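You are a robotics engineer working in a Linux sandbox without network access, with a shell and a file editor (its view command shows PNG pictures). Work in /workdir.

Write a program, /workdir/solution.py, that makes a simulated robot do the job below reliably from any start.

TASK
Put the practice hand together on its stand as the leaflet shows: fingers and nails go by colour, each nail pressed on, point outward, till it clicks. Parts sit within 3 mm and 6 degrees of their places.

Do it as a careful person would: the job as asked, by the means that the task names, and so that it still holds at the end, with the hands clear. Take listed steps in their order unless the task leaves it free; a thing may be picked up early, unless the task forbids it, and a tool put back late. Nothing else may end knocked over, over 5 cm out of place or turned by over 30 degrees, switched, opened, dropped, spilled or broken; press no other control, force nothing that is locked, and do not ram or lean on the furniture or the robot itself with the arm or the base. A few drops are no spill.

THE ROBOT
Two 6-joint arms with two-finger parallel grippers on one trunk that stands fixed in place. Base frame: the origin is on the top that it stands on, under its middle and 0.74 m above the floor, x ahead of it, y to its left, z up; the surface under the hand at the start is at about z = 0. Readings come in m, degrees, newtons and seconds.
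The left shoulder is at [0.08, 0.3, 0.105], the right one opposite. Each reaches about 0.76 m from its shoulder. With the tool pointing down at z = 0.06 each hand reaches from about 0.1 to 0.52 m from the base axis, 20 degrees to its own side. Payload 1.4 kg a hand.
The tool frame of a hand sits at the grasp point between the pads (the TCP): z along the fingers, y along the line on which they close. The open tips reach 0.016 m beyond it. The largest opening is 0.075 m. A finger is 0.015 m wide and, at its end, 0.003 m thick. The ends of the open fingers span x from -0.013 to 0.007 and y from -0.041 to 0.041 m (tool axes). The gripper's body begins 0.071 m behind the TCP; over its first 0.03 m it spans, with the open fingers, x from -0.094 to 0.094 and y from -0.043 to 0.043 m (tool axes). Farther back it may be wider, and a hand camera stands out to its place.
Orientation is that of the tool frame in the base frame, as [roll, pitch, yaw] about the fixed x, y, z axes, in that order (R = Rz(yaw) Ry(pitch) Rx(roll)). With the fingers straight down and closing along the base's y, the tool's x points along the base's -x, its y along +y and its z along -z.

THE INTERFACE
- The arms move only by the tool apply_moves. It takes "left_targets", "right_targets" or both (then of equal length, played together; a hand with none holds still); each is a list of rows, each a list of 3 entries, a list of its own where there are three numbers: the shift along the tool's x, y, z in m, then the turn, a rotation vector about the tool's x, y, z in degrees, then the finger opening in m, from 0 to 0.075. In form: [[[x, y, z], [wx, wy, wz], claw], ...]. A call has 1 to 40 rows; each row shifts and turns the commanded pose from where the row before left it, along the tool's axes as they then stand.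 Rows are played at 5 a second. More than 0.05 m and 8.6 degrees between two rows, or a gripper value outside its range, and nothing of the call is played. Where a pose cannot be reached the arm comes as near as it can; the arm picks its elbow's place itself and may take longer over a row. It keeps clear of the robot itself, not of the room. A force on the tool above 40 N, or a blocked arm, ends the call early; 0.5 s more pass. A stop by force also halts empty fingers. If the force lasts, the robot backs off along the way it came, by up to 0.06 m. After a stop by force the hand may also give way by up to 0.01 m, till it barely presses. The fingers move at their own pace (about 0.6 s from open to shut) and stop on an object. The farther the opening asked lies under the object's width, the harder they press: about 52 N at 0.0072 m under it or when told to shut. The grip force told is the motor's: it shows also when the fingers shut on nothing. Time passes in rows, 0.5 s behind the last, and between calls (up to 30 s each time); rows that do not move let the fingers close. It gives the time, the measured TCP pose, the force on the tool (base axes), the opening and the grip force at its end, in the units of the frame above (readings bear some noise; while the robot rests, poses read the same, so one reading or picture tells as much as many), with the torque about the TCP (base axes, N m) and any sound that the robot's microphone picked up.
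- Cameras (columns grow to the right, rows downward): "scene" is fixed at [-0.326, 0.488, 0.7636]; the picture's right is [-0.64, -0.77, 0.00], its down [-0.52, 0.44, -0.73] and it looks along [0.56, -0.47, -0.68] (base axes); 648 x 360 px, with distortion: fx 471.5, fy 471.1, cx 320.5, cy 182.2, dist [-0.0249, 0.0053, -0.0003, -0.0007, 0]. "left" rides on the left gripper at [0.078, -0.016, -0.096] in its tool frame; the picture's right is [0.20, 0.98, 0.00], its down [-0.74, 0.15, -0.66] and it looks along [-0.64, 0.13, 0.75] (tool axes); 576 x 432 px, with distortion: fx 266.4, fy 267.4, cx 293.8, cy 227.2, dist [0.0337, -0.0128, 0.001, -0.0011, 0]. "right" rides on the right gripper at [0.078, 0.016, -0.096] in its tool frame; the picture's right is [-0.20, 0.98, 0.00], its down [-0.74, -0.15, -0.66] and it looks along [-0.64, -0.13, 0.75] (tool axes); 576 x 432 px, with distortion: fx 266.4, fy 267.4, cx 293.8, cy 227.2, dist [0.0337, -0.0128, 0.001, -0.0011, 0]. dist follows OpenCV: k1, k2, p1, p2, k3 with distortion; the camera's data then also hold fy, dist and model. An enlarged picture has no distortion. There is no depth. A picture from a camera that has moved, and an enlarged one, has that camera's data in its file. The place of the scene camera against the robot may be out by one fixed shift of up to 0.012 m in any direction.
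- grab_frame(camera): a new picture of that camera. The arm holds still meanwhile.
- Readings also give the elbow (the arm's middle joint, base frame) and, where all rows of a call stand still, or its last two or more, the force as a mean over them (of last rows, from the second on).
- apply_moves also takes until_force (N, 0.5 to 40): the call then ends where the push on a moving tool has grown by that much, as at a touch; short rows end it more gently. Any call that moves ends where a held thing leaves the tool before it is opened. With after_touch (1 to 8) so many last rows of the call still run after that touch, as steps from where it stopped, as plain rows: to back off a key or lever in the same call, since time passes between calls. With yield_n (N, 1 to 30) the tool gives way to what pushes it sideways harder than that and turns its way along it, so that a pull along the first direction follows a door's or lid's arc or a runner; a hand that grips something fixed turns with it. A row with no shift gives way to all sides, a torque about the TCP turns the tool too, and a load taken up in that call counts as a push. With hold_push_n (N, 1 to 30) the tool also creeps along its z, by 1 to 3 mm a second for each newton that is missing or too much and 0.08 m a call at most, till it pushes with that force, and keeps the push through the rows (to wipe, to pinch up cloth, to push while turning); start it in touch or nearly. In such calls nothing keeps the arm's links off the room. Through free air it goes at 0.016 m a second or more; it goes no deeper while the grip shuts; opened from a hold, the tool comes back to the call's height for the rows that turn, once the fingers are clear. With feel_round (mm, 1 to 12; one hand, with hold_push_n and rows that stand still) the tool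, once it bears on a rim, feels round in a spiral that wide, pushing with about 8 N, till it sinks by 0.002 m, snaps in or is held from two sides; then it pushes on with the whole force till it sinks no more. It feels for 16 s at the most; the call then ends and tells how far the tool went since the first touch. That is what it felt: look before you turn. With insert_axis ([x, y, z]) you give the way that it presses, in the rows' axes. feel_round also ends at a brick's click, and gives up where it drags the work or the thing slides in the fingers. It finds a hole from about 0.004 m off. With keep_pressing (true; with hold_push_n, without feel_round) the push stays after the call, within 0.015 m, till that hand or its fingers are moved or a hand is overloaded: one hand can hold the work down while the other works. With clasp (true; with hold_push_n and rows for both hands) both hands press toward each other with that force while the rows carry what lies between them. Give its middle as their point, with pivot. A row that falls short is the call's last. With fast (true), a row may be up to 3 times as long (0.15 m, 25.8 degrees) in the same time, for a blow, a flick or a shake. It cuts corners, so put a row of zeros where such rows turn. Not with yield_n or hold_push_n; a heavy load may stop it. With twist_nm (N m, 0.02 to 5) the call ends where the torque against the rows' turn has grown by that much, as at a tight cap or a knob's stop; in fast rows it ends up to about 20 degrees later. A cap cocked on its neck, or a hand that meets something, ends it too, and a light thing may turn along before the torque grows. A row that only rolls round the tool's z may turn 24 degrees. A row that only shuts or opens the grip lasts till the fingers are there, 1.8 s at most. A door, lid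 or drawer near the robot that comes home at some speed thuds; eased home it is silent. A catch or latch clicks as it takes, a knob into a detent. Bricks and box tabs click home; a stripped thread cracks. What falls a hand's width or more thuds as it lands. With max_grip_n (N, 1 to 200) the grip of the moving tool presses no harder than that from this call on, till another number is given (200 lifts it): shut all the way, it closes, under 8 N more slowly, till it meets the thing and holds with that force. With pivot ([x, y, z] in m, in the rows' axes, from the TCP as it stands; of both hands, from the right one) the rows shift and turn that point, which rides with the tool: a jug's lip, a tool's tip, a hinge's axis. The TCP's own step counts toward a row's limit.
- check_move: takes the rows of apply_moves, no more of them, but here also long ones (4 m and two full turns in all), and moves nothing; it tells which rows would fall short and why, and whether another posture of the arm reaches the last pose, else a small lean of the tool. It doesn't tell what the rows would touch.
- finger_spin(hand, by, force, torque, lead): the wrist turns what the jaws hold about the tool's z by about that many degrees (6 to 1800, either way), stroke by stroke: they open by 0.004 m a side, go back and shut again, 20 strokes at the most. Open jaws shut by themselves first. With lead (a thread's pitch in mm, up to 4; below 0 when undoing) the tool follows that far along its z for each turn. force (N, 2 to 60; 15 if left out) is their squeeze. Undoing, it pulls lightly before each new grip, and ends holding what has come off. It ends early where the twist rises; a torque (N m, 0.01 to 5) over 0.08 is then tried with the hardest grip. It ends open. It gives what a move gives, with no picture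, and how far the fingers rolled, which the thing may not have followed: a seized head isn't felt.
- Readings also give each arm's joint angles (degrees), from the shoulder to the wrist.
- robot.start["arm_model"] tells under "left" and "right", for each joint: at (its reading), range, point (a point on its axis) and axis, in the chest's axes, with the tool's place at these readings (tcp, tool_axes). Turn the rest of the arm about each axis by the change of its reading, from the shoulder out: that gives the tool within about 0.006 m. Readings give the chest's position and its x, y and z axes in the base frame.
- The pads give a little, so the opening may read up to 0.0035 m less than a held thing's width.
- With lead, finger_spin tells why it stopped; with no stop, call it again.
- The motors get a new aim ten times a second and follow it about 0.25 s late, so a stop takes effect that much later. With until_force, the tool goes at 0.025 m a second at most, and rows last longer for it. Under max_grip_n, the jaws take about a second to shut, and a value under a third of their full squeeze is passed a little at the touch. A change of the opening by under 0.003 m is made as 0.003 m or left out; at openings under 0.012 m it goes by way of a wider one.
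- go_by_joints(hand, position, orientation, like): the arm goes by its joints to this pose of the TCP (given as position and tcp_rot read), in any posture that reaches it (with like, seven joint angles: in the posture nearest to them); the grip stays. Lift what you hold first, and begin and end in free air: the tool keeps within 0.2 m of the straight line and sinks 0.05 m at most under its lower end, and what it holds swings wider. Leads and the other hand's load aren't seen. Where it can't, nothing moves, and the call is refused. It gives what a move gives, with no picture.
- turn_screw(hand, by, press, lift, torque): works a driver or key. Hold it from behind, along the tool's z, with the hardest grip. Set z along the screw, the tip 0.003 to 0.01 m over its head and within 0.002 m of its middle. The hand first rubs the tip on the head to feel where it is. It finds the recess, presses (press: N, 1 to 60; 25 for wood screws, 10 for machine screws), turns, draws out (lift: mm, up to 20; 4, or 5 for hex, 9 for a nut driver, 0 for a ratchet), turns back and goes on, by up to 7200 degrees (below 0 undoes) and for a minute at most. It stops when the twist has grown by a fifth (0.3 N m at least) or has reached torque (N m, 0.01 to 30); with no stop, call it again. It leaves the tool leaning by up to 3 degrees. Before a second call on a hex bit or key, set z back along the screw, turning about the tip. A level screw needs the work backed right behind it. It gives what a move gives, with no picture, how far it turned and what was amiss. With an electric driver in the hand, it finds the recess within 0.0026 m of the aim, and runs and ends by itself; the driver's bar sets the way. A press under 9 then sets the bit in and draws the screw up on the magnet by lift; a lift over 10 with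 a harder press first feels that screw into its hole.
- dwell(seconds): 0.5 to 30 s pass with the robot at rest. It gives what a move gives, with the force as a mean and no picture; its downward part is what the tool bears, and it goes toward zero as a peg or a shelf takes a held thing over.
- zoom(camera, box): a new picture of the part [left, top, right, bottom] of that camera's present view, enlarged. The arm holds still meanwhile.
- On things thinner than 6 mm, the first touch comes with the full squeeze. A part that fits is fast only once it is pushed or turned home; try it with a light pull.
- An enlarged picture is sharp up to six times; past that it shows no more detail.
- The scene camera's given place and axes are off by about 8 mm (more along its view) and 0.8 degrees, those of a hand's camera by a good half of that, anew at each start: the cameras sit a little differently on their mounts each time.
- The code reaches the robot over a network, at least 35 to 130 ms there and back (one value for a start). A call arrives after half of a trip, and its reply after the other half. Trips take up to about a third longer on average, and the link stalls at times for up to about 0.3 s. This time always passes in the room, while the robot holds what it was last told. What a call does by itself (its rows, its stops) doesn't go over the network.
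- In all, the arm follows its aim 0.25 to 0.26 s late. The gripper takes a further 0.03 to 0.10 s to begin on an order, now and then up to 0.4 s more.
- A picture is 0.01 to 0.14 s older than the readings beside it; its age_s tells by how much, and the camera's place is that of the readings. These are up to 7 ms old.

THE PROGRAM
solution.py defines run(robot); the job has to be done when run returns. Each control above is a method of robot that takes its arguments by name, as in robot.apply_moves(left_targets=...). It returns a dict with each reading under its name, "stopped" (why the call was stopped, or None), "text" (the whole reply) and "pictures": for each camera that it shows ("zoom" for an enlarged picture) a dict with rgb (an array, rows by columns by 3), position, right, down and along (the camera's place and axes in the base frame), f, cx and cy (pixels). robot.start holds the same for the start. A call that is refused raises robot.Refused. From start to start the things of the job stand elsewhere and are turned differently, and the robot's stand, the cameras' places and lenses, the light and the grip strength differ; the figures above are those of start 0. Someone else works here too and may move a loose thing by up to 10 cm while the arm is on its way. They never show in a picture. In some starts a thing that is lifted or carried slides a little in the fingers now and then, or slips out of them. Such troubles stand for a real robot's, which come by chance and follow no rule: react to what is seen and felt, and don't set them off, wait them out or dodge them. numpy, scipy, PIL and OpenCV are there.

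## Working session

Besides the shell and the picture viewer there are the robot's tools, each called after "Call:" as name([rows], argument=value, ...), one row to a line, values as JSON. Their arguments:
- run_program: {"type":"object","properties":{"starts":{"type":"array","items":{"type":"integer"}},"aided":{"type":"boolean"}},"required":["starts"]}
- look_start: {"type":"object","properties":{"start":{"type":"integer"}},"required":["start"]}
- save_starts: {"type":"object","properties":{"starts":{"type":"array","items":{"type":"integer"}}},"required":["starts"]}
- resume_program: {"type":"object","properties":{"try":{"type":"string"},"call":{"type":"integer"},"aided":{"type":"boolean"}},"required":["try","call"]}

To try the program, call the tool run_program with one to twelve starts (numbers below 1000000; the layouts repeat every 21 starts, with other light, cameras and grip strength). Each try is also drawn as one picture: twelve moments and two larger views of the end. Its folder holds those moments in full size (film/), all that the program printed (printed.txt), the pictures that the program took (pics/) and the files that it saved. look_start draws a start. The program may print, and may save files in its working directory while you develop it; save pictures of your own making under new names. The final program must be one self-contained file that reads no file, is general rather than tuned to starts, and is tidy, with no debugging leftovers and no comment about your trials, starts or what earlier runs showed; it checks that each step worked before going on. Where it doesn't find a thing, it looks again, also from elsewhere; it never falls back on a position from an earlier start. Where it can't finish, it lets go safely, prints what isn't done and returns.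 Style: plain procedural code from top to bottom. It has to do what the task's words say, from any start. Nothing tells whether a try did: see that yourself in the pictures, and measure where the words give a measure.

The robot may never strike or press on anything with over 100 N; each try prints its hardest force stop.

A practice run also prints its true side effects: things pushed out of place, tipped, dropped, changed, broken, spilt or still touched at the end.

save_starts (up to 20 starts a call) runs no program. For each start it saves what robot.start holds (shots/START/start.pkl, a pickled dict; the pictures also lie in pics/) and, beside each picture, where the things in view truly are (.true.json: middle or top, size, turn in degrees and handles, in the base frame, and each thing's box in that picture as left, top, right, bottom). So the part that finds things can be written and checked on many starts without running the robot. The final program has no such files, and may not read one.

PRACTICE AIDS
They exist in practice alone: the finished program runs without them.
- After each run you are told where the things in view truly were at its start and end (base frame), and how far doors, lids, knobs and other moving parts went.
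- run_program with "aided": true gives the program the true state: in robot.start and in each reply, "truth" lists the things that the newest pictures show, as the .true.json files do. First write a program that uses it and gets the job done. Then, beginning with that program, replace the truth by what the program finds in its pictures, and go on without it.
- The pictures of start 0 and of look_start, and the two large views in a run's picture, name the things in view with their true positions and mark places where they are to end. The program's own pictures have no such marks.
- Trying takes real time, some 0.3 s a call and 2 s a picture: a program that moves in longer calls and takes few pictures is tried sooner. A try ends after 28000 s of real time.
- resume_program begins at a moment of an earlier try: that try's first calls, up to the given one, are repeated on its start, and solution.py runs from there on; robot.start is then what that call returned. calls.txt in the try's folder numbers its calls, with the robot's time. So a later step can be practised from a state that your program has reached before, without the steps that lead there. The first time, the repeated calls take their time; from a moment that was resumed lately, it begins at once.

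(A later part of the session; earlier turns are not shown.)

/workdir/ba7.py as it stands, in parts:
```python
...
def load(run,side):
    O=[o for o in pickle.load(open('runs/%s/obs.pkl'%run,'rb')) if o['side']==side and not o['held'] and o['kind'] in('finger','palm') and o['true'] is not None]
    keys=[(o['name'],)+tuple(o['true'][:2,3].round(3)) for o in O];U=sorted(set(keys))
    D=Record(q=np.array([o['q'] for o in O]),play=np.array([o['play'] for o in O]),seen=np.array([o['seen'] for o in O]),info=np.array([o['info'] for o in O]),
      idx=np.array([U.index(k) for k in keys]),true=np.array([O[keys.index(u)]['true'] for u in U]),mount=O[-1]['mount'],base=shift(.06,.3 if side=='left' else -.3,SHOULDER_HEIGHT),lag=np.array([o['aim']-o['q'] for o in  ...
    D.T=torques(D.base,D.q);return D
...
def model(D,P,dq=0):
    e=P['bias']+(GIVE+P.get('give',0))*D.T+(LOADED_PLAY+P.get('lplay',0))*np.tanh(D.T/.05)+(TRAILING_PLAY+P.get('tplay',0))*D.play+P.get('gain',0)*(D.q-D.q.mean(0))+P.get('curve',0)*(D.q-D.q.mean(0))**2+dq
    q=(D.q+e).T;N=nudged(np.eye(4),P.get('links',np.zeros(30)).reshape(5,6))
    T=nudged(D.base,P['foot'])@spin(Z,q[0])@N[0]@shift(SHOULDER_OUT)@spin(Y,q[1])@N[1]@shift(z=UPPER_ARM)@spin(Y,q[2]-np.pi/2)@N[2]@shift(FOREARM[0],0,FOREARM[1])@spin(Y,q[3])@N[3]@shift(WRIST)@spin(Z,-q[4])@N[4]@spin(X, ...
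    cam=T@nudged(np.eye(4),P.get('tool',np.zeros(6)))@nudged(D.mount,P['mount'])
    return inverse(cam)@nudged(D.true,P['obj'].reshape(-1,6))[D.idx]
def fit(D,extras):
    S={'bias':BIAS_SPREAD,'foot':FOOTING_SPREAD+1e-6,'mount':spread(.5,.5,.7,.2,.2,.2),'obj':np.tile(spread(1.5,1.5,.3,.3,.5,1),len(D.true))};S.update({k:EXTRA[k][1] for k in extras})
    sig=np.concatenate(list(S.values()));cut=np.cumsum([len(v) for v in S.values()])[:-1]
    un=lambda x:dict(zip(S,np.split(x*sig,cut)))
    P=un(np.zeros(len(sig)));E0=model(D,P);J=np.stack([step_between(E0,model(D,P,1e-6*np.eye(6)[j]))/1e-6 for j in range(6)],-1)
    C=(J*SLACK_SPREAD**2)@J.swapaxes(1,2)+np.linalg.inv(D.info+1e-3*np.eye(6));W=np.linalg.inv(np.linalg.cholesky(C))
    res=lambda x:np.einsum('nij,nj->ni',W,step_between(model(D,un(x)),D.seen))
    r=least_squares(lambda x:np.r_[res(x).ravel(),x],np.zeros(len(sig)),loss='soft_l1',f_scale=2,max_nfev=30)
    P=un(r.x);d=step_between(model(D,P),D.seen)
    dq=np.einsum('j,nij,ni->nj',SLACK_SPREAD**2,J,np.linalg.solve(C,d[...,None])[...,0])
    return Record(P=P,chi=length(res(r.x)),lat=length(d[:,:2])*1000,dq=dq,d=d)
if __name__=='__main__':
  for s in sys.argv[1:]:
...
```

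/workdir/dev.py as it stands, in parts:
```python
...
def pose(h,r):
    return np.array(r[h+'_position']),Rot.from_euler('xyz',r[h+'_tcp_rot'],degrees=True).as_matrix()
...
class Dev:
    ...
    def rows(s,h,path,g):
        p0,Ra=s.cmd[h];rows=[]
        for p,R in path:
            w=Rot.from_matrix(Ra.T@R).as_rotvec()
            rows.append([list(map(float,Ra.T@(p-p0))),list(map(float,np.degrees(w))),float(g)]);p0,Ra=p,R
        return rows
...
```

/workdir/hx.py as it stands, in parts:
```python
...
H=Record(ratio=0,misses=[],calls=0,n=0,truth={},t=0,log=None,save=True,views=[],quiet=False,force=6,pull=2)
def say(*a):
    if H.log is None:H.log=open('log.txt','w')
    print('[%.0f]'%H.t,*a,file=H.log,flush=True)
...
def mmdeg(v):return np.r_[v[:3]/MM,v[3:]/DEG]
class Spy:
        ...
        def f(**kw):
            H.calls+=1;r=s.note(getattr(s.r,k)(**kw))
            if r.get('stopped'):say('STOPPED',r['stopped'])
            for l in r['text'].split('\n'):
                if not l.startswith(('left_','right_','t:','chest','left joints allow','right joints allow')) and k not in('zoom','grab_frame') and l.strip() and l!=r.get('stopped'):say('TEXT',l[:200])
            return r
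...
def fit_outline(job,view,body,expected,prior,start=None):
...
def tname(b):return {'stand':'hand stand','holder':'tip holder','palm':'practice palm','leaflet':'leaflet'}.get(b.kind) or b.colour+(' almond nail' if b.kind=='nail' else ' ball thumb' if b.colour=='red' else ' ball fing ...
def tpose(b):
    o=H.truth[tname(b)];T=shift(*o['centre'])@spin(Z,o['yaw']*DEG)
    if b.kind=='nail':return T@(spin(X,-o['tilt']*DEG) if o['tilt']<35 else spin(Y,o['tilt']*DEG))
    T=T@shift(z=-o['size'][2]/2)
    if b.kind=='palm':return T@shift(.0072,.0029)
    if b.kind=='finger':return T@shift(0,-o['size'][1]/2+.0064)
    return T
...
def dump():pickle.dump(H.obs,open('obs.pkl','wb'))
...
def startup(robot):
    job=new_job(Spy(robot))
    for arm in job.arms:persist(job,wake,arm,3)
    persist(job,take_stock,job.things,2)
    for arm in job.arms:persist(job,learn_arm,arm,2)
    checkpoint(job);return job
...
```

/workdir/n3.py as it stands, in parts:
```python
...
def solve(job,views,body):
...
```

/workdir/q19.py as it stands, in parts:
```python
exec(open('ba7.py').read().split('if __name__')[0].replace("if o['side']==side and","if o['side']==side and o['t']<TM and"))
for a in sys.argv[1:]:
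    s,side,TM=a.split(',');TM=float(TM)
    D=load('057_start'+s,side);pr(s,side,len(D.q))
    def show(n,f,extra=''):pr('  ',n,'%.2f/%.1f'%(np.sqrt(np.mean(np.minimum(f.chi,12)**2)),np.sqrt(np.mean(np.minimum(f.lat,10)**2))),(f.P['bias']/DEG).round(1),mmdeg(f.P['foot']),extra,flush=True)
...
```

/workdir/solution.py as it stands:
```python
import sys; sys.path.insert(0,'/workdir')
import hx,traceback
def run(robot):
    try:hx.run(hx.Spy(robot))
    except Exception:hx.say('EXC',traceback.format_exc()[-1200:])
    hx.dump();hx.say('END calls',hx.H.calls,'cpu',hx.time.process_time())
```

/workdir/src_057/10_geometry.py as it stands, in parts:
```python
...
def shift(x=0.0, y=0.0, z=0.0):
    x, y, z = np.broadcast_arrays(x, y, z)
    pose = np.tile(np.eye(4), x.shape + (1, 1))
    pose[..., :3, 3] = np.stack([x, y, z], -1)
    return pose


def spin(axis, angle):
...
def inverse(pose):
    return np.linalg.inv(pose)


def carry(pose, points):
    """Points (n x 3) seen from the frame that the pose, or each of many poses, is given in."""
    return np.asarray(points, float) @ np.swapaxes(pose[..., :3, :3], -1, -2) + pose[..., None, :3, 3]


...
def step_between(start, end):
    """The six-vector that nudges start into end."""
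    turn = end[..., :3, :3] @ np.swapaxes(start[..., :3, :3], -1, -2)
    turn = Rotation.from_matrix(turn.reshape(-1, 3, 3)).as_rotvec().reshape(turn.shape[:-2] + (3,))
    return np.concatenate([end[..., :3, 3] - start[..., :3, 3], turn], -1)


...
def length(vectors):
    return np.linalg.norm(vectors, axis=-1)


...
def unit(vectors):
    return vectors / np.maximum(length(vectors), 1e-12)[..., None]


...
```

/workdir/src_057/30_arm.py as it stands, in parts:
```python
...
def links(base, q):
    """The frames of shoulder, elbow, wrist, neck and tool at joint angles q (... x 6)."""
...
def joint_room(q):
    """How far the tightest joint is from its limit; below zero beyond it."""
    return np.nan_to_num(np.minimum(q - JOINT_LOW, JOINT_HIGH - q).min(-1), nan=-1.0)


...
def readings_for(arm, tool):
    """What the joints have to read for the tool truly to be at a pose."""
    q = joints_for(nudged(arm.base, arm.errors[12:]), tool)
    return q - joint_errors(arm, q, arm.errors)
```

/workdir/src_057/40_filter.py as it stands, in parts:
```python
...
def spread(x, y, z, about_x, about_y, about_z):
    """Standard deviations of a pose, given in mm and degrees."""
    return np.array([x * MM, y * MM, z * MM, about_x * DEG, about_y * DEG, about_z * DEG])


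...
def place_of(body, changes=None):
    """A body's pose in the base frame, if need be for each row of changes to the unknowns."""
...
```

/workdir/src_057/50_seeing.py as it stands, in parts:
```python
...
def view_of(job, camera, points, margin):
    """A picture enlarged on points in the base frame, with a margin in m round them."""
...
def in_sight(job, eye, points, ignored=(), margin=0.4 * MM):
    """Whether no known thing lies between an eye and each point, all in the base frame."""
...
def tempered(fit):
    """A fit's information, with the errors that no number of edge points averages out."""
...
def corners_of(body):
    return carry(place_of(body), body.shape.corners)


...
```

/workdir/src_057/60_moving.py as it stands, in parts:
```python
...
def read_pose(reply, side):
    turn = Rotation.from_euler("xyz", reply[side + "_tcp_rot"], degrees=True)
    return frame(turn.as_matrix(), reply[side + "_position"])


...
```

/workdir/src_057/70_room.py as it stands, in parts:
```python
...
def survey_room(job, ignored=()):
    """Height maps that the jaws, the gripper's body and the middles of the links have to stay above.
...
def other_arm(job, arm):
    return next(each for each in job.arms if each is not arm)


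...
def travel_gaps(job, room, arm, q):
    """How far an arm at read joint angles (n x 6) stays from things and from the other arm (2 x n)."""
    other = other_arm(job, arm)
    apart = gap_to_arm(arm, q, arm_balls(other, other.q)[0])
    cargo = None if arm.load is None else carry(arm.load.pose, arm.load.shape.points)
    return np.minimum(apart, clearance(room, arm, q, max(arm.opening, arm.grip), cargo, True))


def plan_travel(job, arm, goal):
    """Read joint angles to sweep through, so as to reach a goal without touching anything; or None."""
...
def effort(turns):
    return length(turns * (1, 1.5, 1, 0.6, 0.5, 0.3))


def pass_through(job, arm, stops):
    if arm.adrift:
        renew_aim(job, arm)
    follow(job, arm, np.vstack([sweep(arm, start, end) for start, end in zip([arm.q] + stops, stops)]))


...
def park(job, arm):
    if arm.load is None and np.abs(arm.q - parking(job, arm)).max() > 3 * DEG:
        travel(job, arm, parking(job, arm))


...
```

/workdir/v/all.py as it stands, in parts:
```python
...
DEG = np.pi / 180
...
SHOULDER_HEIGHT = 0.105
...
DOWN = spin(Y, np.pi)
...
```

```bash
cd /workdir && cat > q20.py <<'EOF'
exec(open('ba7.py').read().split('if __name__')[0].replace("if o['side']==side and","if o['side']==side and o['t']<TM and").replace("in('finger','palm')","in KINDS").replace("t=np.array([o['t'] for o in O])","t=np.array([o['t'] for o in O]),O=O"))
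s,side,TM=sys.argv[1].split(',');TM=float(TM);KINDS=('finger','palm')
D=load('057_start'+s,side);f=fit(D,[]);P=dict(f.P)
KINDS=('finger','palm','nail');D=load('057_start'+s,side);P['obj']=np.zeros(6*len(D.true));E=model(D,P)
for k,o in enumerate(D.O):
    if o['t']<float(sys.argv[2]):continue
    cam=o['true']@inverse(E[k]);key=(0,.05,0) if o['kind']=='finger' else (0,0,0)
    e=(carry(cam@o['seen'],[key])-carry(o['true'],[key]))[0]*1000
    pr(o['n'],int(o['t']),o['name'][:8],(o['q']/DEG).round(0).astype(int),e,'lag',(o['aim']-o['q'])[1:5]/DEG,o['load'] and o['load'][-4:])
EOF
python3 q20.py 1036,right,1420 400
```

```text
64 427 palm [ 17  38  67  73   2 107] [-2.5  2.4 -1.3] lag [-0.5  0.3  0.1 -0.3] None
65 436 red fing [ 69  18  97  49 -40  13] [-4.   0.3  0.3] lag [-0.8  0.6 -0.5 -0.5] None
66 443 red fing [89 32 73 78 -3 85] [-3.  -0.7 -0.3] lag [ 0.4  0.1 -0.1  0.3] None
67 444 red fing [90 32 78 72 -3 85] [-3.6 -0.4 -0.5] lag [ 0.6  0.6 -0.5  0.3] None
69 454 palm [30 43 55 83  2 59] [ 1.1  0.5 -0.2] lag [0.1 0.4 1.2 0.3] nger
71 456 palm [28 45 57 81  0 58] [1.2 1.1 1. ] lag [-1.4  0.8 -0.3 -0.2] nger
72 459 palm [29 44 58 79  1 59] [0.6 0.8 0.4] lag [-0.4  0.4 -0.2 -0.1] nger
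74 478 red fing [28 44 56 81  1 59] [1.7 1.9 1.8] lag [-0.4  0.9 -0.5 -0. ] None
75 481 yellow f [62 27 71 69 10 60] [-3.3  1.2 -0. ] lag [-1.1  1.  -0.7  0.4] None
77 487 yellow f [ 61  36  65  65  -7 -27] [-6.   0.1 -0.6] lag [ 0.5  0.1 -0.3 -0.2] None
78 488 yellow f [ 61  37  71  60  -7 -28] [-5.7 -0.  -0.1] lag [ 0.4  0.2 -0.1 -0.2] None
81 498 palm [ 41  49  43  79 -10 -69] [ 5.2 -3.2  1.7] lag [ 0.3  0.1  0.  -0.1] nger
83 500 palm [ 40  49  48  75 -11 -70] [ 3.1 -1.4  0.6] lag [-1.   0.2 -0.2  0.1] nger
84 508 palm [ 40  50  48  74 -11 -70] [ 3.1 -1.4  0.1] lag [-0.4  1.3 -1.1  0.4] nger
86 523 yellow f [ 40  47  50  74 -11 -70] [ 2.6 -2.8  3.1] lag [-0.6  1.4 -0.9  0. ] None
87 527 green fi [ 61  44  58  66 -39  12] [-4.8  2.3 -0.7] lag [-0.9  0.6 -0.3 -0.2] None
88 531 green fi [78 47 47 69 -3 43] [-3.9  1.  -1.6] lag [ 0.1  0.7 -0.6  0.5] None
89 532 green fi [78 46 55 62 -3 43] [-3.6  1.2 -0.9] lag [-1.3  1.3 -1.2  0.4] None
91 542 palm [ 41  52  39  72  -3 -53] [ 7.5 -2.5  1.9] lag [-0.5  1.  -0.7  0.2] nger
93 545 palm [ 40  49  46  65  -3 -53] [ 3.2 -1.1  1.1] lag [-1.2  0.8 -0.7  0.5] nger
94 547 palm [ 41  48  50  63  -4 -53] [ 1.8 -1.7  0.7] lag [-0.9  0.8 -1.  -0. ] nger
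96 562 green fi [ 41  48  48  65  -3 -53] [ 1.1 -3.   4.9] lag [-0.7  0.9 -0.5  0.2] None
122 719 purple f [72 18 94 44 16 43] [-4.8  0.7  0.4] lag [ 0.7  0.3 -0.4  0.9] None
123 720 purple f [73 19 98 38 16 44] [-4.4  1.5 -0.1] lag [ 1.   0.2 -0.3  0.5] None
126 730 palm [ 29  52  39  61 -15 -25] [ 9.2 -0.9  0.8] lag [-0.1  1.1 -0.6 -0.3] nger
128 732 palm [ 28  52  42  56 -15 -26] [ 7.6 -0.2  1.7] lag [-1.9  1.9 -1.3  0.2] nger
129 735 palm [ 28  53  42  57 -15 -26] [7.7 0.3 1.1] lag [-0.1  1.6 -0.8  0.2] nger
131 753 purple f [ 28  50  48  54 -14 -25] [ 5.5 -0.   2.5] lag [-0.8  1.1 -0.7  0.4] None
132 755 purple f [ 28  53  35  62 -15 -26] [11.  -0.5  3.5] lag [-0.2  1.5 -0.7  0. ] None
133 756 purple f [ 28  53  42  56 -15 -25] [10.1 -0.9  2.1] lag [-0.2  0.8 -0.5 -0. ] None
134 760 palm [ 28  52  51  48 -14 -26] [ 4.5 -0.4 -0.3] lag [ 0.2  0.8 -0.4  0.4] None
136 773 purple f [ 27  51  46  61 -13 -26] [ 6.5 -2.2  3. ] lag [-0.9  1.5 -0.9  0.9] None
136 776 red nail [ 51  20  65  77 -18  47] [-11.4  -2.9  17.1] lag [-1.   0.8 -0.4 -0.1] None
136 776 green na [ 51  20  65  77 -18  47] [-1.7 -0.7 -4.7] lag [-1.   0.8 -0.4 -0.1] None
136 776 blue nai [ 51  20  65  77 -18  47] [-3.  -0.5 -5. ] lag [-1.   0.8 -0.4 -0.1] None
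136 776 purple n [ 51  20  65  77 -18  47] [-3.6  0.3  1.8] lag [-1.   0.8 -0.4 -0.1] None
148 858 red nail [ 75  41  77  70  28 -68] [-4.7 -0.8 -3.8] lag [ 0.2 -0.1 -0.1  0.5] None
149 867 red nail [ 40  33  81  67 -25  75] [-1.6  0.7 -3.4] lag [-0.6  0.3 -0.1 -0.3] None
150 869 red nail [ 40  35  83  63 -25  75] [-1.8  0.8 -4. ] lag [ 0.5  0.7 -0.8 -0.1] None
152 884 red fing [  40   28   77   74   -5 -109] [-3.6 -1.2  1.4] lag [-0.8 -0.1 -0.1  0.5] nail
154 886 red fing [  40   28   83   69   -5 -110] [-3.5 -0.4  0.1] lag [ 0.7  0.2 -0.5  0.5] nail
155 889 red fing [  41   28   86   65   -4 -109] [-3.6 -0.4 -1.9] lag [-0.2  0.2 -0.5 -0.2] nail
156 916 red nail [  41   28   83   70   -3 -109] [-3.3 -1.7 -0.5] lag [-0.3  0.1 -0.2  0.3] None
157 924 red nail [30 32 68 75 -2 59] [-3.2  1.5 -0.1] lag [ 0.4  0.1 -0.3  0. ] None
158 926 red nail [30 33 74 69 -2 60] [-2.7  1.8 -0.2] lag [ 0.5  0.7 -0.5  0.1] None
159 942 red nail [30 34 73 70 -1 59] [-3.6  2.7 -1.1] lag [-0.2  0.6 -0.4  0.2] None
160 952 yellow n [ 70 -10 125  30 -15  18] [-3.3  0.3 -1.2] lag [-0.4  0.9 -1.1  0.5] None
161 961 yellow n [ 82  10 104  57  -6 -66] [-3.2 -2.4  0. ] lag [ 0.9 -0.3  0.   0.8] None
162 962 yellow n [ 82  12 107  53  -6 -66] [-2.8 -2.4  0.2] lag [ 0.6  0.7 -1.2  0.7] None
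164 972 yellow f [ 37  47  46  76 -29 -75] [ 5.1 -4.4  2.9] lag [-0.   1.3 -1.3 -0.3] nail
166 975 yellow f [ 36  45  54  69 -30 -75] [ 1.6 -3.3  2.4] lag [-1.5  1.5 -1.5 -0.1] nail
167 977 yellow f [ 36  44  60  64 -30 -75] [-1.5 -1.2 -0.2] lag [ 0.5  0.5 -0.9 -0.1] nail
169 1010 yellow f [ 36  44  58  67 -30 -75] [-1.3 -2.5  1. ] lag [ 0.8 -0.3 -0.   0.5] nail
170 1018 yellow f [ 36  43  62  63 -30 -76] [-3.2 -1.7  0.6] lag [-0.6  0.4 -0.1  0.3] nail
172 1023 yellow f [ 36  43  58  67 -31 -76] [-1.7 -2.8  1.6] lag [-1.  -0.2 -0.2 -0.6] nail
173 1028 yellow f [ 36  43  62  63 -31 -76] [-3.  -1.9 -0.5] lag [ 0.8 -0.2 -0.5 -0. ] nail
175 1057 yellow f [ 36  43  58  67 -31 -76] [-3.6 -1.6  1.3] lag [-0.7  0.9 -1.1  0.6] nail
176 1059 yellow f [ 35  42  64  62 -33 -77] [-4.5 -1.5  1. ] lag [-0.9  0.5 -0.5 -0.4] nail
178 1100 yellow n [ 56  35  68  49   5 -12] [-6.   1.5  0.2] lag [-1.   0.8 -0.9  0.4] None
180 1100 yellow f [ 56  35  68  49   5 -12] [-6.8 -0.7  0.5] lag [-0.9  0.9 -0.9  0.4] None
189 1159 yellow n [ 37  42  52  77  -1 104] [2.9 0.  1.8] lag [ 0.4  0.5 -0.6 -0.1] None
190 1160 yellow n [ 37  42  59  71   0 105] [-0.3  0.9  3.1] lag [-1.   0.6 -0.6  0.3] None
191 1172 yellow n [ 37  42  59  72  -1 104] [-1.1  3.6  1.2] lag [-0.1  0.7 -0.8  0. ] None
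192 1182 green na [  47   34   68   70  -30 -109] [-5.7 -0.6 -3. ] lag [ 0.5  0.2 -0.6 -0.3] None
205 1299 blue nai [ 68  12 101  55  -2 -50] [-4.6 -1.2 -1.2] lag [ 0.6  0.8 -1.   0.4] None
206 1300 blue nai [ 68  13 106  49  -2 -50] [-4.3 -1.4 -0.6] lag [ 0.6  0.6 -1.   0.5] None
209 1310 blue fin [ 33  55  31  67 -21 -42] [13.3 -6.6  5.8] lag [ 0.2  0.8 -0.8 -0.2] nail
211 1325 blue nai [ 52  33  77  57  -5 -24] [-4.9 -0.4 -0.4] lag [ 0.1  0.1 -0.5  0.1] None
212 1327 blue nai [ 56  36  69  66   2 -23] [-5.1  0.1 -0.5] lag [ 0.9 -0.8  0.4  0.6] None
213 1328 blue nai [ 56  36  73  61   2 -23] [-5.2  0.1 -0.7] lag [ 0.6  0.2 -0.5  0.4] None
215 1338 blue fin [ 34  56  31  62 -16 -40] [14.4 -5.5  4.5] lag [-0.   0.5 -0.7 -0.3] nail
219 1385 blue nai [ 34  48  50  51 -16 -41] [ 2.2 -1.   1.5] lag [-0.4  0.5 -0.7  0. ] None
221 1387 blue nai [ 34  54  32  63 -15 -40] [12.  -2.6  3.2] lag [-0.   1.  -0.6  0.6] None
222 1388 blue nai [ 34  53  40  56 -15 -41] [ 9.1 -2.7  2.8] lag [-2.3  2.  -1.7 -0.2] None
```

Call:
save_starts(starts=[1036,1043,1049,1030,490])

```text
shots/1036: start.pkl, pics/000_scene.true.json, pics/000_right.true.json, pics/000_left.true.json
shots/1043: start.pkl, pics/000_scene.true.json, pics/000_right.true.json, pics/000_left.true.json
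shots/1049: start.pkl, pics/000_scene.true.json, pics/000_right.true.json, pics/000_left.true.json
shots/1030: start.pkl, pics/000_scene.true.json, pics/000_right.true.json, pics/000_left.true.json
shots/490: start.pkl, pics/000_scene.true.json, pics/000_right.true.json, pics/000_left.true.json
```

```bash
cd /workdir && sed -n '1100,1103p' runs/057_start1036/calls.txt | cut -c1-400; cat > q21.py <<'EOF'
from hx import *
import builtins;pr=builtins.print
for s in (0,1036,1043,1049,1030,490):
    S=pickle.load(open('shots/%d/start.pkl'%s,'rb'))
    for side,y in(('left',.3),('right',-.3)):
        base=shift(.06,y,SHOULDER_HEIGHT);swing,lean,_,elbow,wrist,neck,roll=S[side+'_joint angles'];m=-np.sign(y)
        told=np.array([m*swing,lean,elbow,wrist,m*(neck-90),m*roll])*DEG
        A=S['arm_model'][side]
        pr(s,side,told/DEG,mmdeg(step_between(links(base,told)[-1],read_pose(S,side))),S[side+'_position'],S['chest position'])
pr(A)
EOF
python3 q21.py
```

```text
1100 1375.0 s apply_moves
1101 1376.1 s apply_moves
1102 1377.3 s apply_moves
1103 1378.4 s apply_moves
0 left [-0.5 25.3 75.6 79.7  0.3 -0.5] [-0.   0.1 -0.2 -0.  -0.   0. ] [0.3982, 0.2959, 0.1162] [0.0001, -0.0001, 0.1051]
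0 right [ 0.5 26.2 73.6 81.8 -0.3  0.5] [-0.1  0.2  0.2  0.  -0.  -0. ] [0.3974, -0.2956, 0.1205] [0.0001, -0.0001, 0.1051]
1036 left [-0.5 25.3 75.3 80.7  0.3 -0.5] [-0.1 -0.3  0.  -0.  -0.   0. ] [0.3951, 0.2955, 0.1184] [-0.0, 0.0, 0.105]
1036 right [12.1 24.  73.8 81.6 -0.2 12. ] [ 0.  -0.  -0.2 -0.   0.   0. ] [0.3882, -0.2197, 0.1315] [-0.0, 0.0, 0.105]
1043 left [-0.5 25.3 75.7 80.4  0.3 -0.5] [ 0.   0.1  0.1 -0.  -0.   0. ] [0.3949, 0.2959, 0.1168] [-0.0002, 0.0001, 0.105]
1043 right [11.9 25.9 74.  81.7 -0.4 11.7] [ 0.1 -0.2  0.4  0.  -0.  -0.1] [0.388, -0.2208, 0.1209] [-0.0002, 0.0001, 0.105]
1049 left [-0.5 25.3 75.6 80.2  0.4 -0.5] [ 0.1 -0.   0.1 -0.  -0.   0. ] [0.3962, 0.2955, 0.117] [0.0001, 0.0002, 0.1051]
1049 right [ 0.5 26.1 73.2 82.7 -0.4 -0.4] [-0.  -0.2 -0.2  0.1  0.  -0. ] [0.3952, -0.2964, 0.1229] [0.0001, 0.0002, 0.1051]
1030 left [-0.4 25.3 76.  80.4  0.3 -0.6] [-0.4  0.1  0.2 -0.  -0.   0. ] [0.3933, 0.2964, 0.1158] [0.0001, -0.0002, 0.105]
1030 right [11.9 25.9 74.  81.7 -0.3 11.9] [ 0.3 -0.2  0.4  0.  -0.1  0. ] [0.3882, -0.2209, 0.1209] [0.0001, -0.0002, 0.105]
490 left [-0.5 25.4 75.2 80.8  0.3 -0.5] [ 0.3 -0.   0.2 -0.  -0.1  0. ] [0.3955, 0.2958, 0.1184] [0.0001, 0.0, 0.1049]
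490 right [12.1 24.  73.9 81.6 -0.2 12. ] [ 0.3 -0.1  0.2  0.  -0.1  0. ] [0.3881, -0.2199, 0.1315] [0.0001, 0.0, 0.1049]
{'at': [12.07, 23.98, 0.0, 73.88, 81.59, 89.77, 11.99], 'range': [[-148.0, 173.0], [-88.0, 118.0], [0.0, 0.0], [2.0, 175.0], [-88.0, 88.0], [2.0, 178.0], [-118.0, 118.0]], 'point': [[0.06, -0.3, -0.0409], [0.0796, -0.2958, 0.0], [0.0796, -0.2958, 0.0], [0.1845, -0.2734, 0.2412], [0.4298, -0.2209, 0.2672], [0.4692, -0.2125, 0.1936], [0.4308, -0.2206, 0.1579]], 'axis': [[0.0, 0.0, 1.0], [-0.209, 0.9779, 0.0], [0.0, 0.0, 0.0], [-0.209, 0.9779, 0.0], [-0.209, 0.9779, 0.0], [-0.9779, -0.209, -0.0097], [0.0086, 0.006, -0.9999]], 'slides': [False, False, False, False, False, False, False], 'tcp': [0.388, -0.2198, 0.0265], 'tool_axes': [[-1.0, -0.0013, -0.0086], [-0.0014, 1.0, 0.006], [0.0086, 0.006, -0.9999]]}
```

```bash
cd /workdir && cat > q22.py <<'EOF'
exec(open('ba7.py').read().split('if __name__')[0].replace("if o['side']==side and","if o['side']==side and o['t']<TM and SEL(o) and").replace("in('finger','palm')","in KINDS").replace("t=np.array([o['t'] for o in O])","t=np.array([o['t'] for o in O]),O=O").replace("spread(1.5,1.5,.3,.3,.5,1)","spread(.7,.7,.3,.3,.5,.7)"))
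s,side,TM=sys.argv[1].split(',');TM=float(TM);KINDS=('finger','palm');SEL=lambda o:o['q'][2]>63*DEG or abs(o['q'][0])>60*DEG
D=load('057_start'+s,side);f=fit(D,[]);P=dict(f.P);pr(len(D.q),np.sqrt(np.mean(f.chi**2)),P['bias']/DEG,mmdeg(P['foot']),mmdeg(P['mount']))
KINDS=('finger','palm');SEL=lambda o:True;D=load('057_start'+s,side);P['obj']=np.zeros(6*len(D.true));E=model(D,P);rows=[]
for k,o in enumerate(D.O):
    cam=o['true']@inverse(E[k]);key=(0,.05,0) if o['kind']=='finger' else (0,0,0)
    e=(carry(cam@o['seen'],[key])-carry(o['true'],[key]))[0]*1000
    q=o['q']+P['bias'];T=links(D.base,q)[-1];J=step_between(T,links(D.base,q+1e-6*np.eye(6))[-1]).T/1e-6
    dq=np.linalg.solve(J,np.r_[P['foot'][:3],0,0,0])/DEG
    rows.append((np.abs(dq).max(),o['t'],o['name'][:6],(o['q']/DEG).round(0).astype(int),e,step_between(o['true'],cam@o['seen'])[3:]/DEG,dq))
for r in sorted(rows,key=lambda r:r[0])[::2]:pr('%.1f %d'%r[:2],*r[2:])
EOF
python3 q22.py 1036,right,1420
```

```text
47 1.2664605112726623 [ 0.2  0.   0.6  4.4  2.2 -0.4] [20.7  5.1 -5.   0.1 -1.1  0. ] [ 0.   0.1  0.3  0.1 -0.  -0. ]
2.8 719 purple [72 18 94 44 16 43] [-1.  -0.8  0.4] [ 0.2  0.7 -0.4] [-2.8  2.4 -1.9 -1.3 -0.9 -2.7]
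2.9 443 red fi [89 32 73 78 -3 85] [ 0.2 -0.8  0.4] [-0.2  0.4  0.1] [-2.9  1.4 -1.  -0.3  0.4 -2.9]
3.0 123 red fi [ 80  38  63  80 -11  87] [ 0.4 -0.8  0. ] [-0.5 -1.3  0.3] [-2.6  2.5 -3.   0.9  0.2 -2.6]
3.0 123 yellow [ 80  38  63  80 -11  87] [ 5.9 -1.4 -3.6] [-1.9 -5.3 -2.9] [-2.6  2.5 -3.   0.9  0.2 -2.6]
3.0 123 blue f [ 80  38  63  80 -11  87] [-1.1 -0.9 -0.3] [-3.8  1.7 -2.9] [-2.6  2.5 -3.   0.9  0.2 -2.6]
3.5 436 red fi [ 69  18  97  49 -40  13] [0.3 0.2 0. ] [-1.6  0.4 -0.2] [-2.8  3.3 -3.4  2.2 -0.5 -3.5]
3.5 112 blue f [ 71   2 104  59  11 107] [-2.8 -0.1  2.1] [ 0.2  1.2 -0.4] [-3.5  2.3 -1.3 -1.9 -0.6 -3.5]
3.5 112 yellow [ 71   2 104  59  11 107] [0.5 0.1 0. ] [-0.8 -0.1 -0.9] [-3.5  2.3 -1.3 -1.9 -0.6 -3.5]
3.9 481 yellow [62 27 71 69 10 60] [0.1 0.3 0.3] [ 0.1  0.9 -0.1] [-2.2  3.4 -3.9 -0.  -0.3 -2.3]
4.0 106 red fi [ 63 -10 101  72 -22  20] [ 1.2 -0.6  1.9] [-0.2 -0.1 -1.7] [-3.9  3.1 -1.5 -0.3 -0.8 -4. ]
4.0 106 red fi [ 63 -10 101  72 -22  20] [0.3 0.5 1.7] [ 2.7  2.2 -1.6] [-3.9  3.1 -1.5 -0.3 -0.8 -4. ]
4.0 106 green  [ 63 -10 101  72 -22  20] [-0.8 -4.9  4.2] [2.6 3.3 0.7] [-3.9  3.1 -1.5 -0.3 -0.8 -4. ]
4.0 106 purple [ 63 -10 101  72 -22  20] [-6.6 -8.  13. ] [-4.   1.9 -1.5] [-3.9  3.1 -1.5 -0.3 -0.8 -4. ]
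4.4 341 palm [ 40   3 118  55  -3 -30] [-0.7 -2.1 -0.1] [-1.7  0.2  0.1] [-2.   4.4 -3.5 -0.9  0.  -2. ]
5.1 488 yellow [ 61  37  71  60  -7 -28] [-0.7 -0.6  0.3] [-0.5  0.6 -0.2] [-2.1  3.8 -5.1  1.4 -0.3 -2. ]
5.5 1100 yellow [ 56  35  68  49   5 -12] [-1.8 -1.8  1.2] [-0.7 -0.2  0.7] [-1.8  4.1 -5.5  1.1 -0.7 -1.7]
5.7 886 red fi [  40   28   83   69   -5 -110] [ 0.4 -0.4  0.7] [0.8 0.1 0. ] [-1.4  4.5 -5.7  1.2  0.1 -1.4]
6.3 30 palm [ 23  21  61  83 -19  10] [ 2.2  2.1 -0.6] [ 0.7 -0.6 -0. ] [-0.6  5.3 -6.3  1.1 -0.1 -0.6]
6.3 132 yellow [ 84  -5 131  10  50   2] [ 1.7  1.8 -0.8] [ 0.5 -2.7  0.9] [-4.2  1.4  0.8 -6.3 -2.6 -5.2]
6.3 132 purple [ 84  -5 131  10  50   2] [-1.5 -2.7  1.7] [-1.1  0.1 -0.1] [-4.2  1.4  0.8 -6.3 -2.6 -5.2]
6.8 149 palm [ 18  35  86   2   0 112] [ 0.7 -0.4 -1.5] [-0.  -0.4 -0.2] [-0.2  4.9 -6.8  1.9 -0.2 -0.1]
8.2 118 red fi [ 36  42  68  82 -31 106] [ 3.6 -0.8  1.6] [-2.1 -1.1 -0.9] [-1.1  5.5 -8.2  3.3  0.3 -1.2]
8.2 118 blue f [ 36  42  68  82 -31 106] [ 1.8 -0.7  5.8] [ 4.2  0.9 -1.6] [-1.1  5.5 -8.2  3.3  0.3 -1.2]
8.2 118 purple [ 36  42  68  82 -31 106] [-0.3  0.2 -0.6] [ 0.2  0.5 -0.2] [-1.1  5.5 -8.2  3.3  0.3 -1.2]
8.8 1059 yellow [ 35  42  64  62 -33 -77] [ 0.7 -2.   2. ] [ 0.  -0.7  1.1] [-1.   5.8 -8.8  3.6 -0.1 -1.1]
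9.0 1018 yellow [ 36  43  62  63 -30 -76] [ 2.  -2.3  1.7] [0.3 0.8 0.8] [-1.   5.9 -9.   3.7 -0.1 -1.1]
9.5 1057 yellow [ 36  43  58  67 -31 -76] [ 1.7 -2.   2.3] [1.  0.3 1.5] [-1.   6.2 -9.5  3.8 -0.1 -1.1]
9.6 1010 yellow [ 36  44  58  67 -30 -75] [ 4. -3.  2.] [0.7 0.3 0.7] [-1.   6.2 -9.6  3.9 -0.1 -1.1]
9.9 454 palm [30 43 55 83  2 59] [ 3.9 -0.9  1.1] [-0.1 -0.5 -0.1] [-0.8  6.4 -9.9  3.4  0.1 -0.8]
10.0 456 palm [28 45 57 81  0 58] [ 4.  -0.5  2.4] [-0.2 -0.4 -0.1] [ -0.7   6.4 -10.    3.6   0.1  -0.7]
10.8 547 palm [ 41  48  50  63  -4 -53] [ 7.  -2.8  2.1] [-0.1  1.   0.4] [ -1.1   6.7 -10.8   4.2  -0.3  -1.1]
11.1 562 green  [ 41  48  48  65  -3 -53] [ 6.3 -4.1  6.2] [-1.6  0.1 -0.6] [ -1.2   6.9 -11.1   4.3  -0.3  -1.1]
11.7 508 palm [ 40  50  48  74 -11 -70] [ 8.3 -1.9  1.2] [0.2 0.8 0.2] [ -1.1   7.1 -11.7   4.8  -0.1  -1.1]
12.2 760 palm [ 28  52  51  48 -14 -26] [ 9.4 -2.8  1.2] [ 0.3 -0.1 -0.1] [ -0.6   7.3 -12.2   5.   -0.2  -0.6]
12.3 163 palm [ 20  54  53  14 -29 -78] [10.2 -4.3  2.9] [-0.3 -0.5 -0.6] [ -0.3   7.2 -12.3   5.1  -0.2  -0.2]
12.8 753 purple [ 28  50  48  54 -14 -25] [10.4 -2.2  4.1] [ 1.  -1.5  0.3] [ -0.6   7.7 -12.8   5.2  -0.3  -0.6]
12.9 220 palm [ 17  55  51  16 -33 -80] [11.8 -4.1  3. ] [-0.  -0.5 -0.5] [ -0.1   7.5 -12.9   5.4  -0.1  -0.1]
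13.6 773 purple [ 27  51  46  61 -13 -26] [11.4 -4.3  4.6] [ 0.6 -1.6  0. ] [ -0.6   8.1 -13.6   5.6  -0.2  -0.6]
15.1 732 palm [ 28  52  42  56 -15 -26] [12.7 -2.4  3.2] [-0.1 -0.4 -0.1] [ -0.6   8.8 -15.1   6.4  -0.2  -0.5]
15.4 735 palm [ 28  53  42  57 -15 -26] [12.8 -1.9  2.6] [ 0.1 -0.4 -0.2] [ -0.6   9.  -15.4   6.6  -0.2  -0.6]
19.2 755 purple [ 28  53  35  62 -15 -26] [16.2 -2.5  5.3] [ 0.2 -1.4 -0.1] [ -0.6  10.9 -19.2   8.4  -0.2  -0.6]
23.2 1310 blue f [ 33  55  31  67 -21 -42] [19.1 -7.9  7.5] [ 0.6 -0.9 -0.8] [ -0.8  12.8 -23.2  10.7  -0.3  -0.8]
```

```bash
cd /workdir && cat > q23.py <<'EOF'
from hx import *
import builtins;pr=builtins.print
rows=[]
for d in sorted(glob.glob('runs/0[45]*_start*')):
    s=int(d.split('start')[1]);cks=sorted(glob.glob(d+'/ck*.pkl'),key=lambda f:int(f.split('ck')[-1][:-4]))
    if len(cks)<3:continue
    try:S=pickle.load(open(cks[min(len(cks)-1,6)],'rb'))
    except Exception as e:continue
    E=[a['errors'] for a in S['arms']]
    if len(E[0])!=18:continue
    rows.append((s%21,s,d[5:8],*['%s %s'%((e[:6]/DEG).round(1),(e[12:15]*1000).round(0)) for e in E]))
for r in sorted(rows):pr(*r)
EOF
python3 q23.py | sed 's/  */ /g; s/\[ /[/g'
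```

```text
0 462 043 [0. 0.5 0.6 1.9 -0.1 -0.8] [8. 1. -1.] [-0.2 -0.3 -0.2 1.5 -0.9 -0.1] [5. -1. -2.]
0 504 052 [-0.1 0.1 0.5 2. -0. -0.9] [9. 1. -2.] [0. -0.1 -0.1 1.5 -1.2 0. ] [5. -2. 1.]
0 1008 056 [-0.4 0.1 0.8 1.7 -0.2 -0.8] [11. 2. -0.] [-0.4 0.2 -0.1 1.4 -1.1 -0. ] [5. -0. -2.]
1 463 043 [-0.5 -0.3 0. -2.5 -2.3 0. ] [-12. -2. 1.] [-0.1 0. -0. 1.3 -1. -2.1] [6. 1. -2.]
1 505 052 [-0.7 -0.3 0.1 -2.7 -2.3 -0.1] [-10. -1. 1.] [-0.3 -0.1 -0.1 1.3 -1.1 -1.7] [5. 1. -2.]
1 1030 057 [-0.4 0.2 0.2 -2.9 -2.1 0.1] [-11. -2. 3.] [-0.2 -0.1 0. 1.3 -1.1 -1.9] [7. 1. -2.]
2 464 043 [-0. 0.2 0.9 0.7 -0.4 -0.7] [6. -0. 0.] [-0.1 0.3 0.1 0.9 -0.3 1.2] [3. -1. -3.]
2 506 052 [-0.1 0.6 0.7 0.9 -0.3 -0.6] [6. 1. -1.] [-0.1 0.4 0.2 0.7 -0.4 1.2] [3. -0. -2.]
2 1031 057 [0. 0.5 0.6 1. -0.3 -0.6] [7. 1. -2.] [-0. 0.2 0. 0.9 -0.4 1.1] [4. -0. -3.]
3 465 043 [-0.7 0.3 0.6 3.3 -0.2 -0.2] [16. 2. -1.] [-0.2 1. -0.1 0.6 -0.1 1.5] [0. -1. -2.]
4 25 041 [0.5 0.2 0. -1.9 0.8 -1.7] [-8. -0. 0.] [-0.2 -1. 0.5 1.7 -0.2 3.2] [8. -2. -5.]
4 466 043 [0.1 0.1 -0.2 -1.6 0.6 -2. ] [-7. 2. -1.] [-0.2 0.1 0.4 1.2 -0.3 3.5] [7. -2. -2.]
4 1033 057 [0.1 -0. -0.2 -1.7 0.6 -1.9] [-8. 2. -1.] [-0.2 -0.1 0.1 1.5 -0.4 3.5] [5. -3. -3.]
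5 467 043 [0.1 -0.1 0.1 -0.8 0.6 0.9] [-4. 0. -1.] [-0. 0.2 1.2 1.1 -0.4 0.6] [7. -1. -0.]
5 1034 057 [0. -0.2 0.2 -0.7 0.5 1.1] [-2. 1. 1.] [-0.2 0.3 0.7 1.3 -0.3 0.7] [6. -0. -2.]
6 468 043 [-0.3 0.1 0.2 -2.9 -1.2 0.9] [-11. -1. 1.] [0.4 0.5 -0.4 1.2 1.4 -2.4] [4. 2. -3.]
6 510 052 [-0.3 -0.1 0.3 -2.9 -1.3 0.6] [-11. -2. 1.] [0.4 0. -0. 1. 1.3 -2.6] [5. 3. -3.]
6 1035 057 [-0.3 -0.1 0.2 -2.9 -1.3 0.7] [-11. -1. 1.] [0.5 0.4 -0.3 1. 1.2 -2.3] [4. 2. -2.]
7 490 052 [0.5 -0.4 -0.3 -1.5 0.8 -1. ] [-9. 1. -1.] [0.3 0.4 0.1 4.8 2.4 -0.3] [21. 5. -7.]
7 1036 057 [0.7 -0. 0.3 -2. 0.8 -0.9] [-9. -1. 2.] [0.6 0. 0.3 5. 2.4 -0.3] [22. 5. -9.]
8 470 043 [0.2 0. 0.9 -1.7 1. -1.7] [-4. 2. 1.] [-0.6 -0.2 0.1 0.2 -1.8 3.6] [0. -3. -1.]
8 512 052 [0.3 0.3 0.3 -1.2 1.1 -1.5] [-6. 2. -0.] [-0.5 -0.1 0. 0.3 -1.7 3.7] [0. -4. -2.]
9 471 043 [-0.1 0.4 0.5 -1. -1.6 -2.5] [-3. -1. 3.] [0.7 0.5 0.3 0.1 2. -0.4] [2. 3. -3.]
9 492 049 [-0.5 0.1 0.4 -0.6 -1.6 -2.6] [-1. 0. 2.] [0.6 1.2 -1.1 0.7 2.2 -0.6] [-2. 1. -5.]
9 492 052 [-0.4 0.2 0.2 -0.5 -1.7 -2.7] [-1. -1. 0.] [0.6 0.4 -0.5 0.6 1.9 -0.7] [1. 2. -3.]
9 1038 057 [-0.3 -0.2 0.5 -0.4 -1.7 -2.9] [-0. -1. -1.] [0.7 0.6 0.5 -0.3 2. -0.4] [1. 2. -1.]
10 472 043 [0.6 -0.1 0.6 0.8 2.2 -4.6] [5. 5. 1.] [-0.1 0.3 0.1 2.3 -0.6 1. ] [9. -2. -2.]
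11 473 043 [0.4 -0. 0.2 -0.3 1.4 -3. ] [-2. 3. -0.] [0.3 0.7 -0.1 1.5 0.2 -4.3] [5. 1. -2.]
11 494 049 [0.6 0.1 0.4 -0.3 1.4 -3. ] [-2. 2. 1.] [0.4 0.5 0. 1.3 0.1 -4.2] [5. 1. -1.]
11 1040 057 [0.7 0.3 0.1 -0.2 1.4 -3. ] [-1. 2. -0.] [0.3 0.6 0.3 1. 0.1 -4.5] [7. 1. -2.]
12 474 049 [0.5 -0.2 0. 0.3 1.5 -4.6] [-0. 4. -1.] [0. 0. 0.4 1.3 -0. -0.6] [7. -1. -2.]
12 1041 057 [0.4 0.2 0.3 -0.1 1.5 -4.7] [-1. 4. 2.] [0.2 0.2 0.3 1.2 0. -0.4] [6. -2. -2.]
13 475 049 [-0.5 -0.7 -0.2 0.6 -1.3 5. ] [1. -4. -7.] [-0.7 0.6 0.4 0.8 -2.1 1.1] [3. -2. -1.]
13 475 052 [-0.7 0. 0.6 -0.4 -1.4 5. ] [0. -4. -2.] [-0.7 0.5 0.4 0.8 -2.1 1. ] [2. -2. -1.]
13 1021 056 [-0.5 0.4 0.3 -0.1 -1.5 5. ] [0. -5. -3.] [-0.7 0.3 0.5 0.7 -2. 1.3] [3. -1. -1.]
13 1042 057 [-0.7 -0.8 0.2 0.3 -1.5 5.1] [2. -4. -5.] [-0.7 0.4 0.4 0.8 -2. 1.4] [2. -2. -2.]
14 476 049 [0. 0.2 0.6 -3.7 -0.1 1. ] [-13. -0. 3.] [-0. 0.5 0.4 0.4 -0.1 2.6] [3. -1. -1.]
14 518 052 [0. -0.2 0.2 -3.2 -0.1 0.9] [-13. -0. 1.] [-0. 0.1 0.2 0.6 0.1 2.2] [4. -0. -3.]
14 1043 057 [0.1 0.3 0.1 -3.5 -0.2 0.8] [-14. -1. 2.] [-0. 0.5 0.5 0.3 0. 2.1] [3. -1. -3.]
15 519 052 [-0.1 -0.5 0.3 -1.2 -0.2 -2.7] [-4. 2. -1.] [0.3 -0. 0.8 -0.6 0.6 2.4] [0. -1. -3.]
15 1023 056 [-0. -0.2 0.9 -1.9 -0.1 -2.5] [-4. 2. 2.] [0.3 -0.1 0.5 -0.5 0.8 2.6] [0. -2. -4.]
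16 520 052 [0.3 0.4 0.4 1.2 1.5 -1.3] [7. 2. -2.] [-0.1 0.8 -0.2 -2.2 -0.2 1. ] [-11. -2. -1.]
17 479 049 [0.5 -0.7 1. 1. 1. -0.9] [8. 1. -3.] [-0.1 0.4 0.3 -1.6 -0.7 0.1] [-4. 1. 2.]
17 479 052 [0.6 -0.3 0.8 1. 0.8 -0.9] [7. 0. -2.] [-0.1 0.4 -0.1 -1.3 -0.7 0.2] [-4. 1. 0.]
18 480 049 [0.1 0.1 0.2 1.4 1.1 1.5] [6. 1. -3.] [-0.2 0.4 -0.1 -0.8 -0.2 2.3] [-5. -1. -1.]
19 19 041 [0.1 0.7 -0.1 -1.3 0.4 0.5] [-6. 0. 1.] [-0. 0.7 0.1 4.2 0.5 2.9] [16. -0. -3.]
19 481 049 [0.2 0.9 -0. -1.5 0.4 0.5] [-6. 1. 2.] [0.1 0.7 0.2 4.3 0.4 3. ] [17. -1. -5.]
20 482 049 [0.1 -0.2 0.5 -1.2 -0.2 -1.4] [-4. 0. 0.] [-0. 0.1 0.1 -2.2 -0. 4.2] [-10. -2. -1.]
20 1049 057 [-0. -0. 0.9 -1.6 -0.2 -1.4] [-3. 1. 2.] [-0.5 0.3 -0. -2.3 -0.2 4.1] [-10. -1. -0.]
```

```bash
cd /workdir && cat > sol_far.py <<'EOF'
import sys; sys.path.insert(0,'/workdir')
import hx,traceback
from hx import *
def vantage(job,arm,points,elbow):
    count, middle, room = 20000, points.mean(0), survey_room(job)
    turns, tilts, leans, across, up, away = job.random.uniform((-np.pi, -1.0, -0.9, -0.4, -0.6, 0.17), (np.pi, 0.7, 0.9, 0.4, -0.25, 0.27), (count, 6)).T
    axes = spin(Z, turns) @ DOWN @ spin(Y, tilts) @ spin(X, leans)
    sights = unit(np.c_[across, up, np.ones(count)]) * away[:, None]
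    tools = shift(*(middle - carry(axes @ arm.camera.pose, sights[:, None])[:, 0]).T) @ axes
    q = readings_for(arm, tools);usable = joint_room(q) > 0
    usable[usable] = travel_gaps(job, room, arm, q[usable])[1] > 0.04
    q,eyes=q[usable],(tools[usable] @ arm.camera.pose)[:, :3, 3]
    costs=np.abs(q[:,2]-elbow)/(3*DEG)+.5*effort(q-arm.q)+3*np.maximum(.65-unit(eyes-middle)[:,Z],0)*10+job.random.uniform(0,2,len(q))
    for k in np.argsort(costs)[:10]:
        if abs(q[k,2]-elbow)>8*DEG:continue
        stops = in_sight(job, eyes[k], middle + [(0, 0, 0.03)], [arm.jaws]).all() and plan_travel(job, arm, q[k])
        if stops:pass_through(job, arm, stops);return True
    return False
def run(robot):
  try:
    job=startup(robot);H.save=False;out=[]
    arm=max(job.arms,key=lambda a:abs(a.errors[12]));say('ARM',arm.side,arm.errors[12:15]*1000);park(job,other_arm(job,arm))
    bodies=[b for b in [job.palm]+job.fingers if b.pose is not None and tname(b) in H.truth]
    bodies=sorted(bodies,key=lambda b:-length(b.pose[:3,3]-arm.foot))
    for body in bodies:
        body.pose=tpose(body)
        for elbow in (90,75,66,60,54,48,43,38,34,30,36,45,57):
            try:
                if not vantage(job,arm,corners_of(body),elbow*DEG):continue
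            except Setback as s:say('SETBACK',s);continue
            view=view_of(job,arm.camera,corners_of(body),.03)
            expected=inverse(view.pose)@place_of(body);fit=None
            for sp in (spread(9,9,6,1.5,1.5,1.5),spread(3,3,6,2,2,2)):
                fit=fit_outline(job,view,body,fit.pose if fit else expected,np.diag(sp**2))
            if fit and fit.match>.75:
                H.obs.append(dict(side=arm.side,q=arm.q.copy(),play=arm.play,name=body.name,kind=body.kind,seen=fit.seen,info=tempered(fit),held=False,n=H.n,t=H.t,load=None,true=tpose(body),nominal=arm.camera.nominal,mount=arm.camera.pose.copy(),aim=arm.aim.copy(),told=arm.angles))
  except Exception:say('EXC',traceback.format_exc()[-1200:])
  dump()
EOF
cp sol_far.py solution.py
```

```text
(no output)
```

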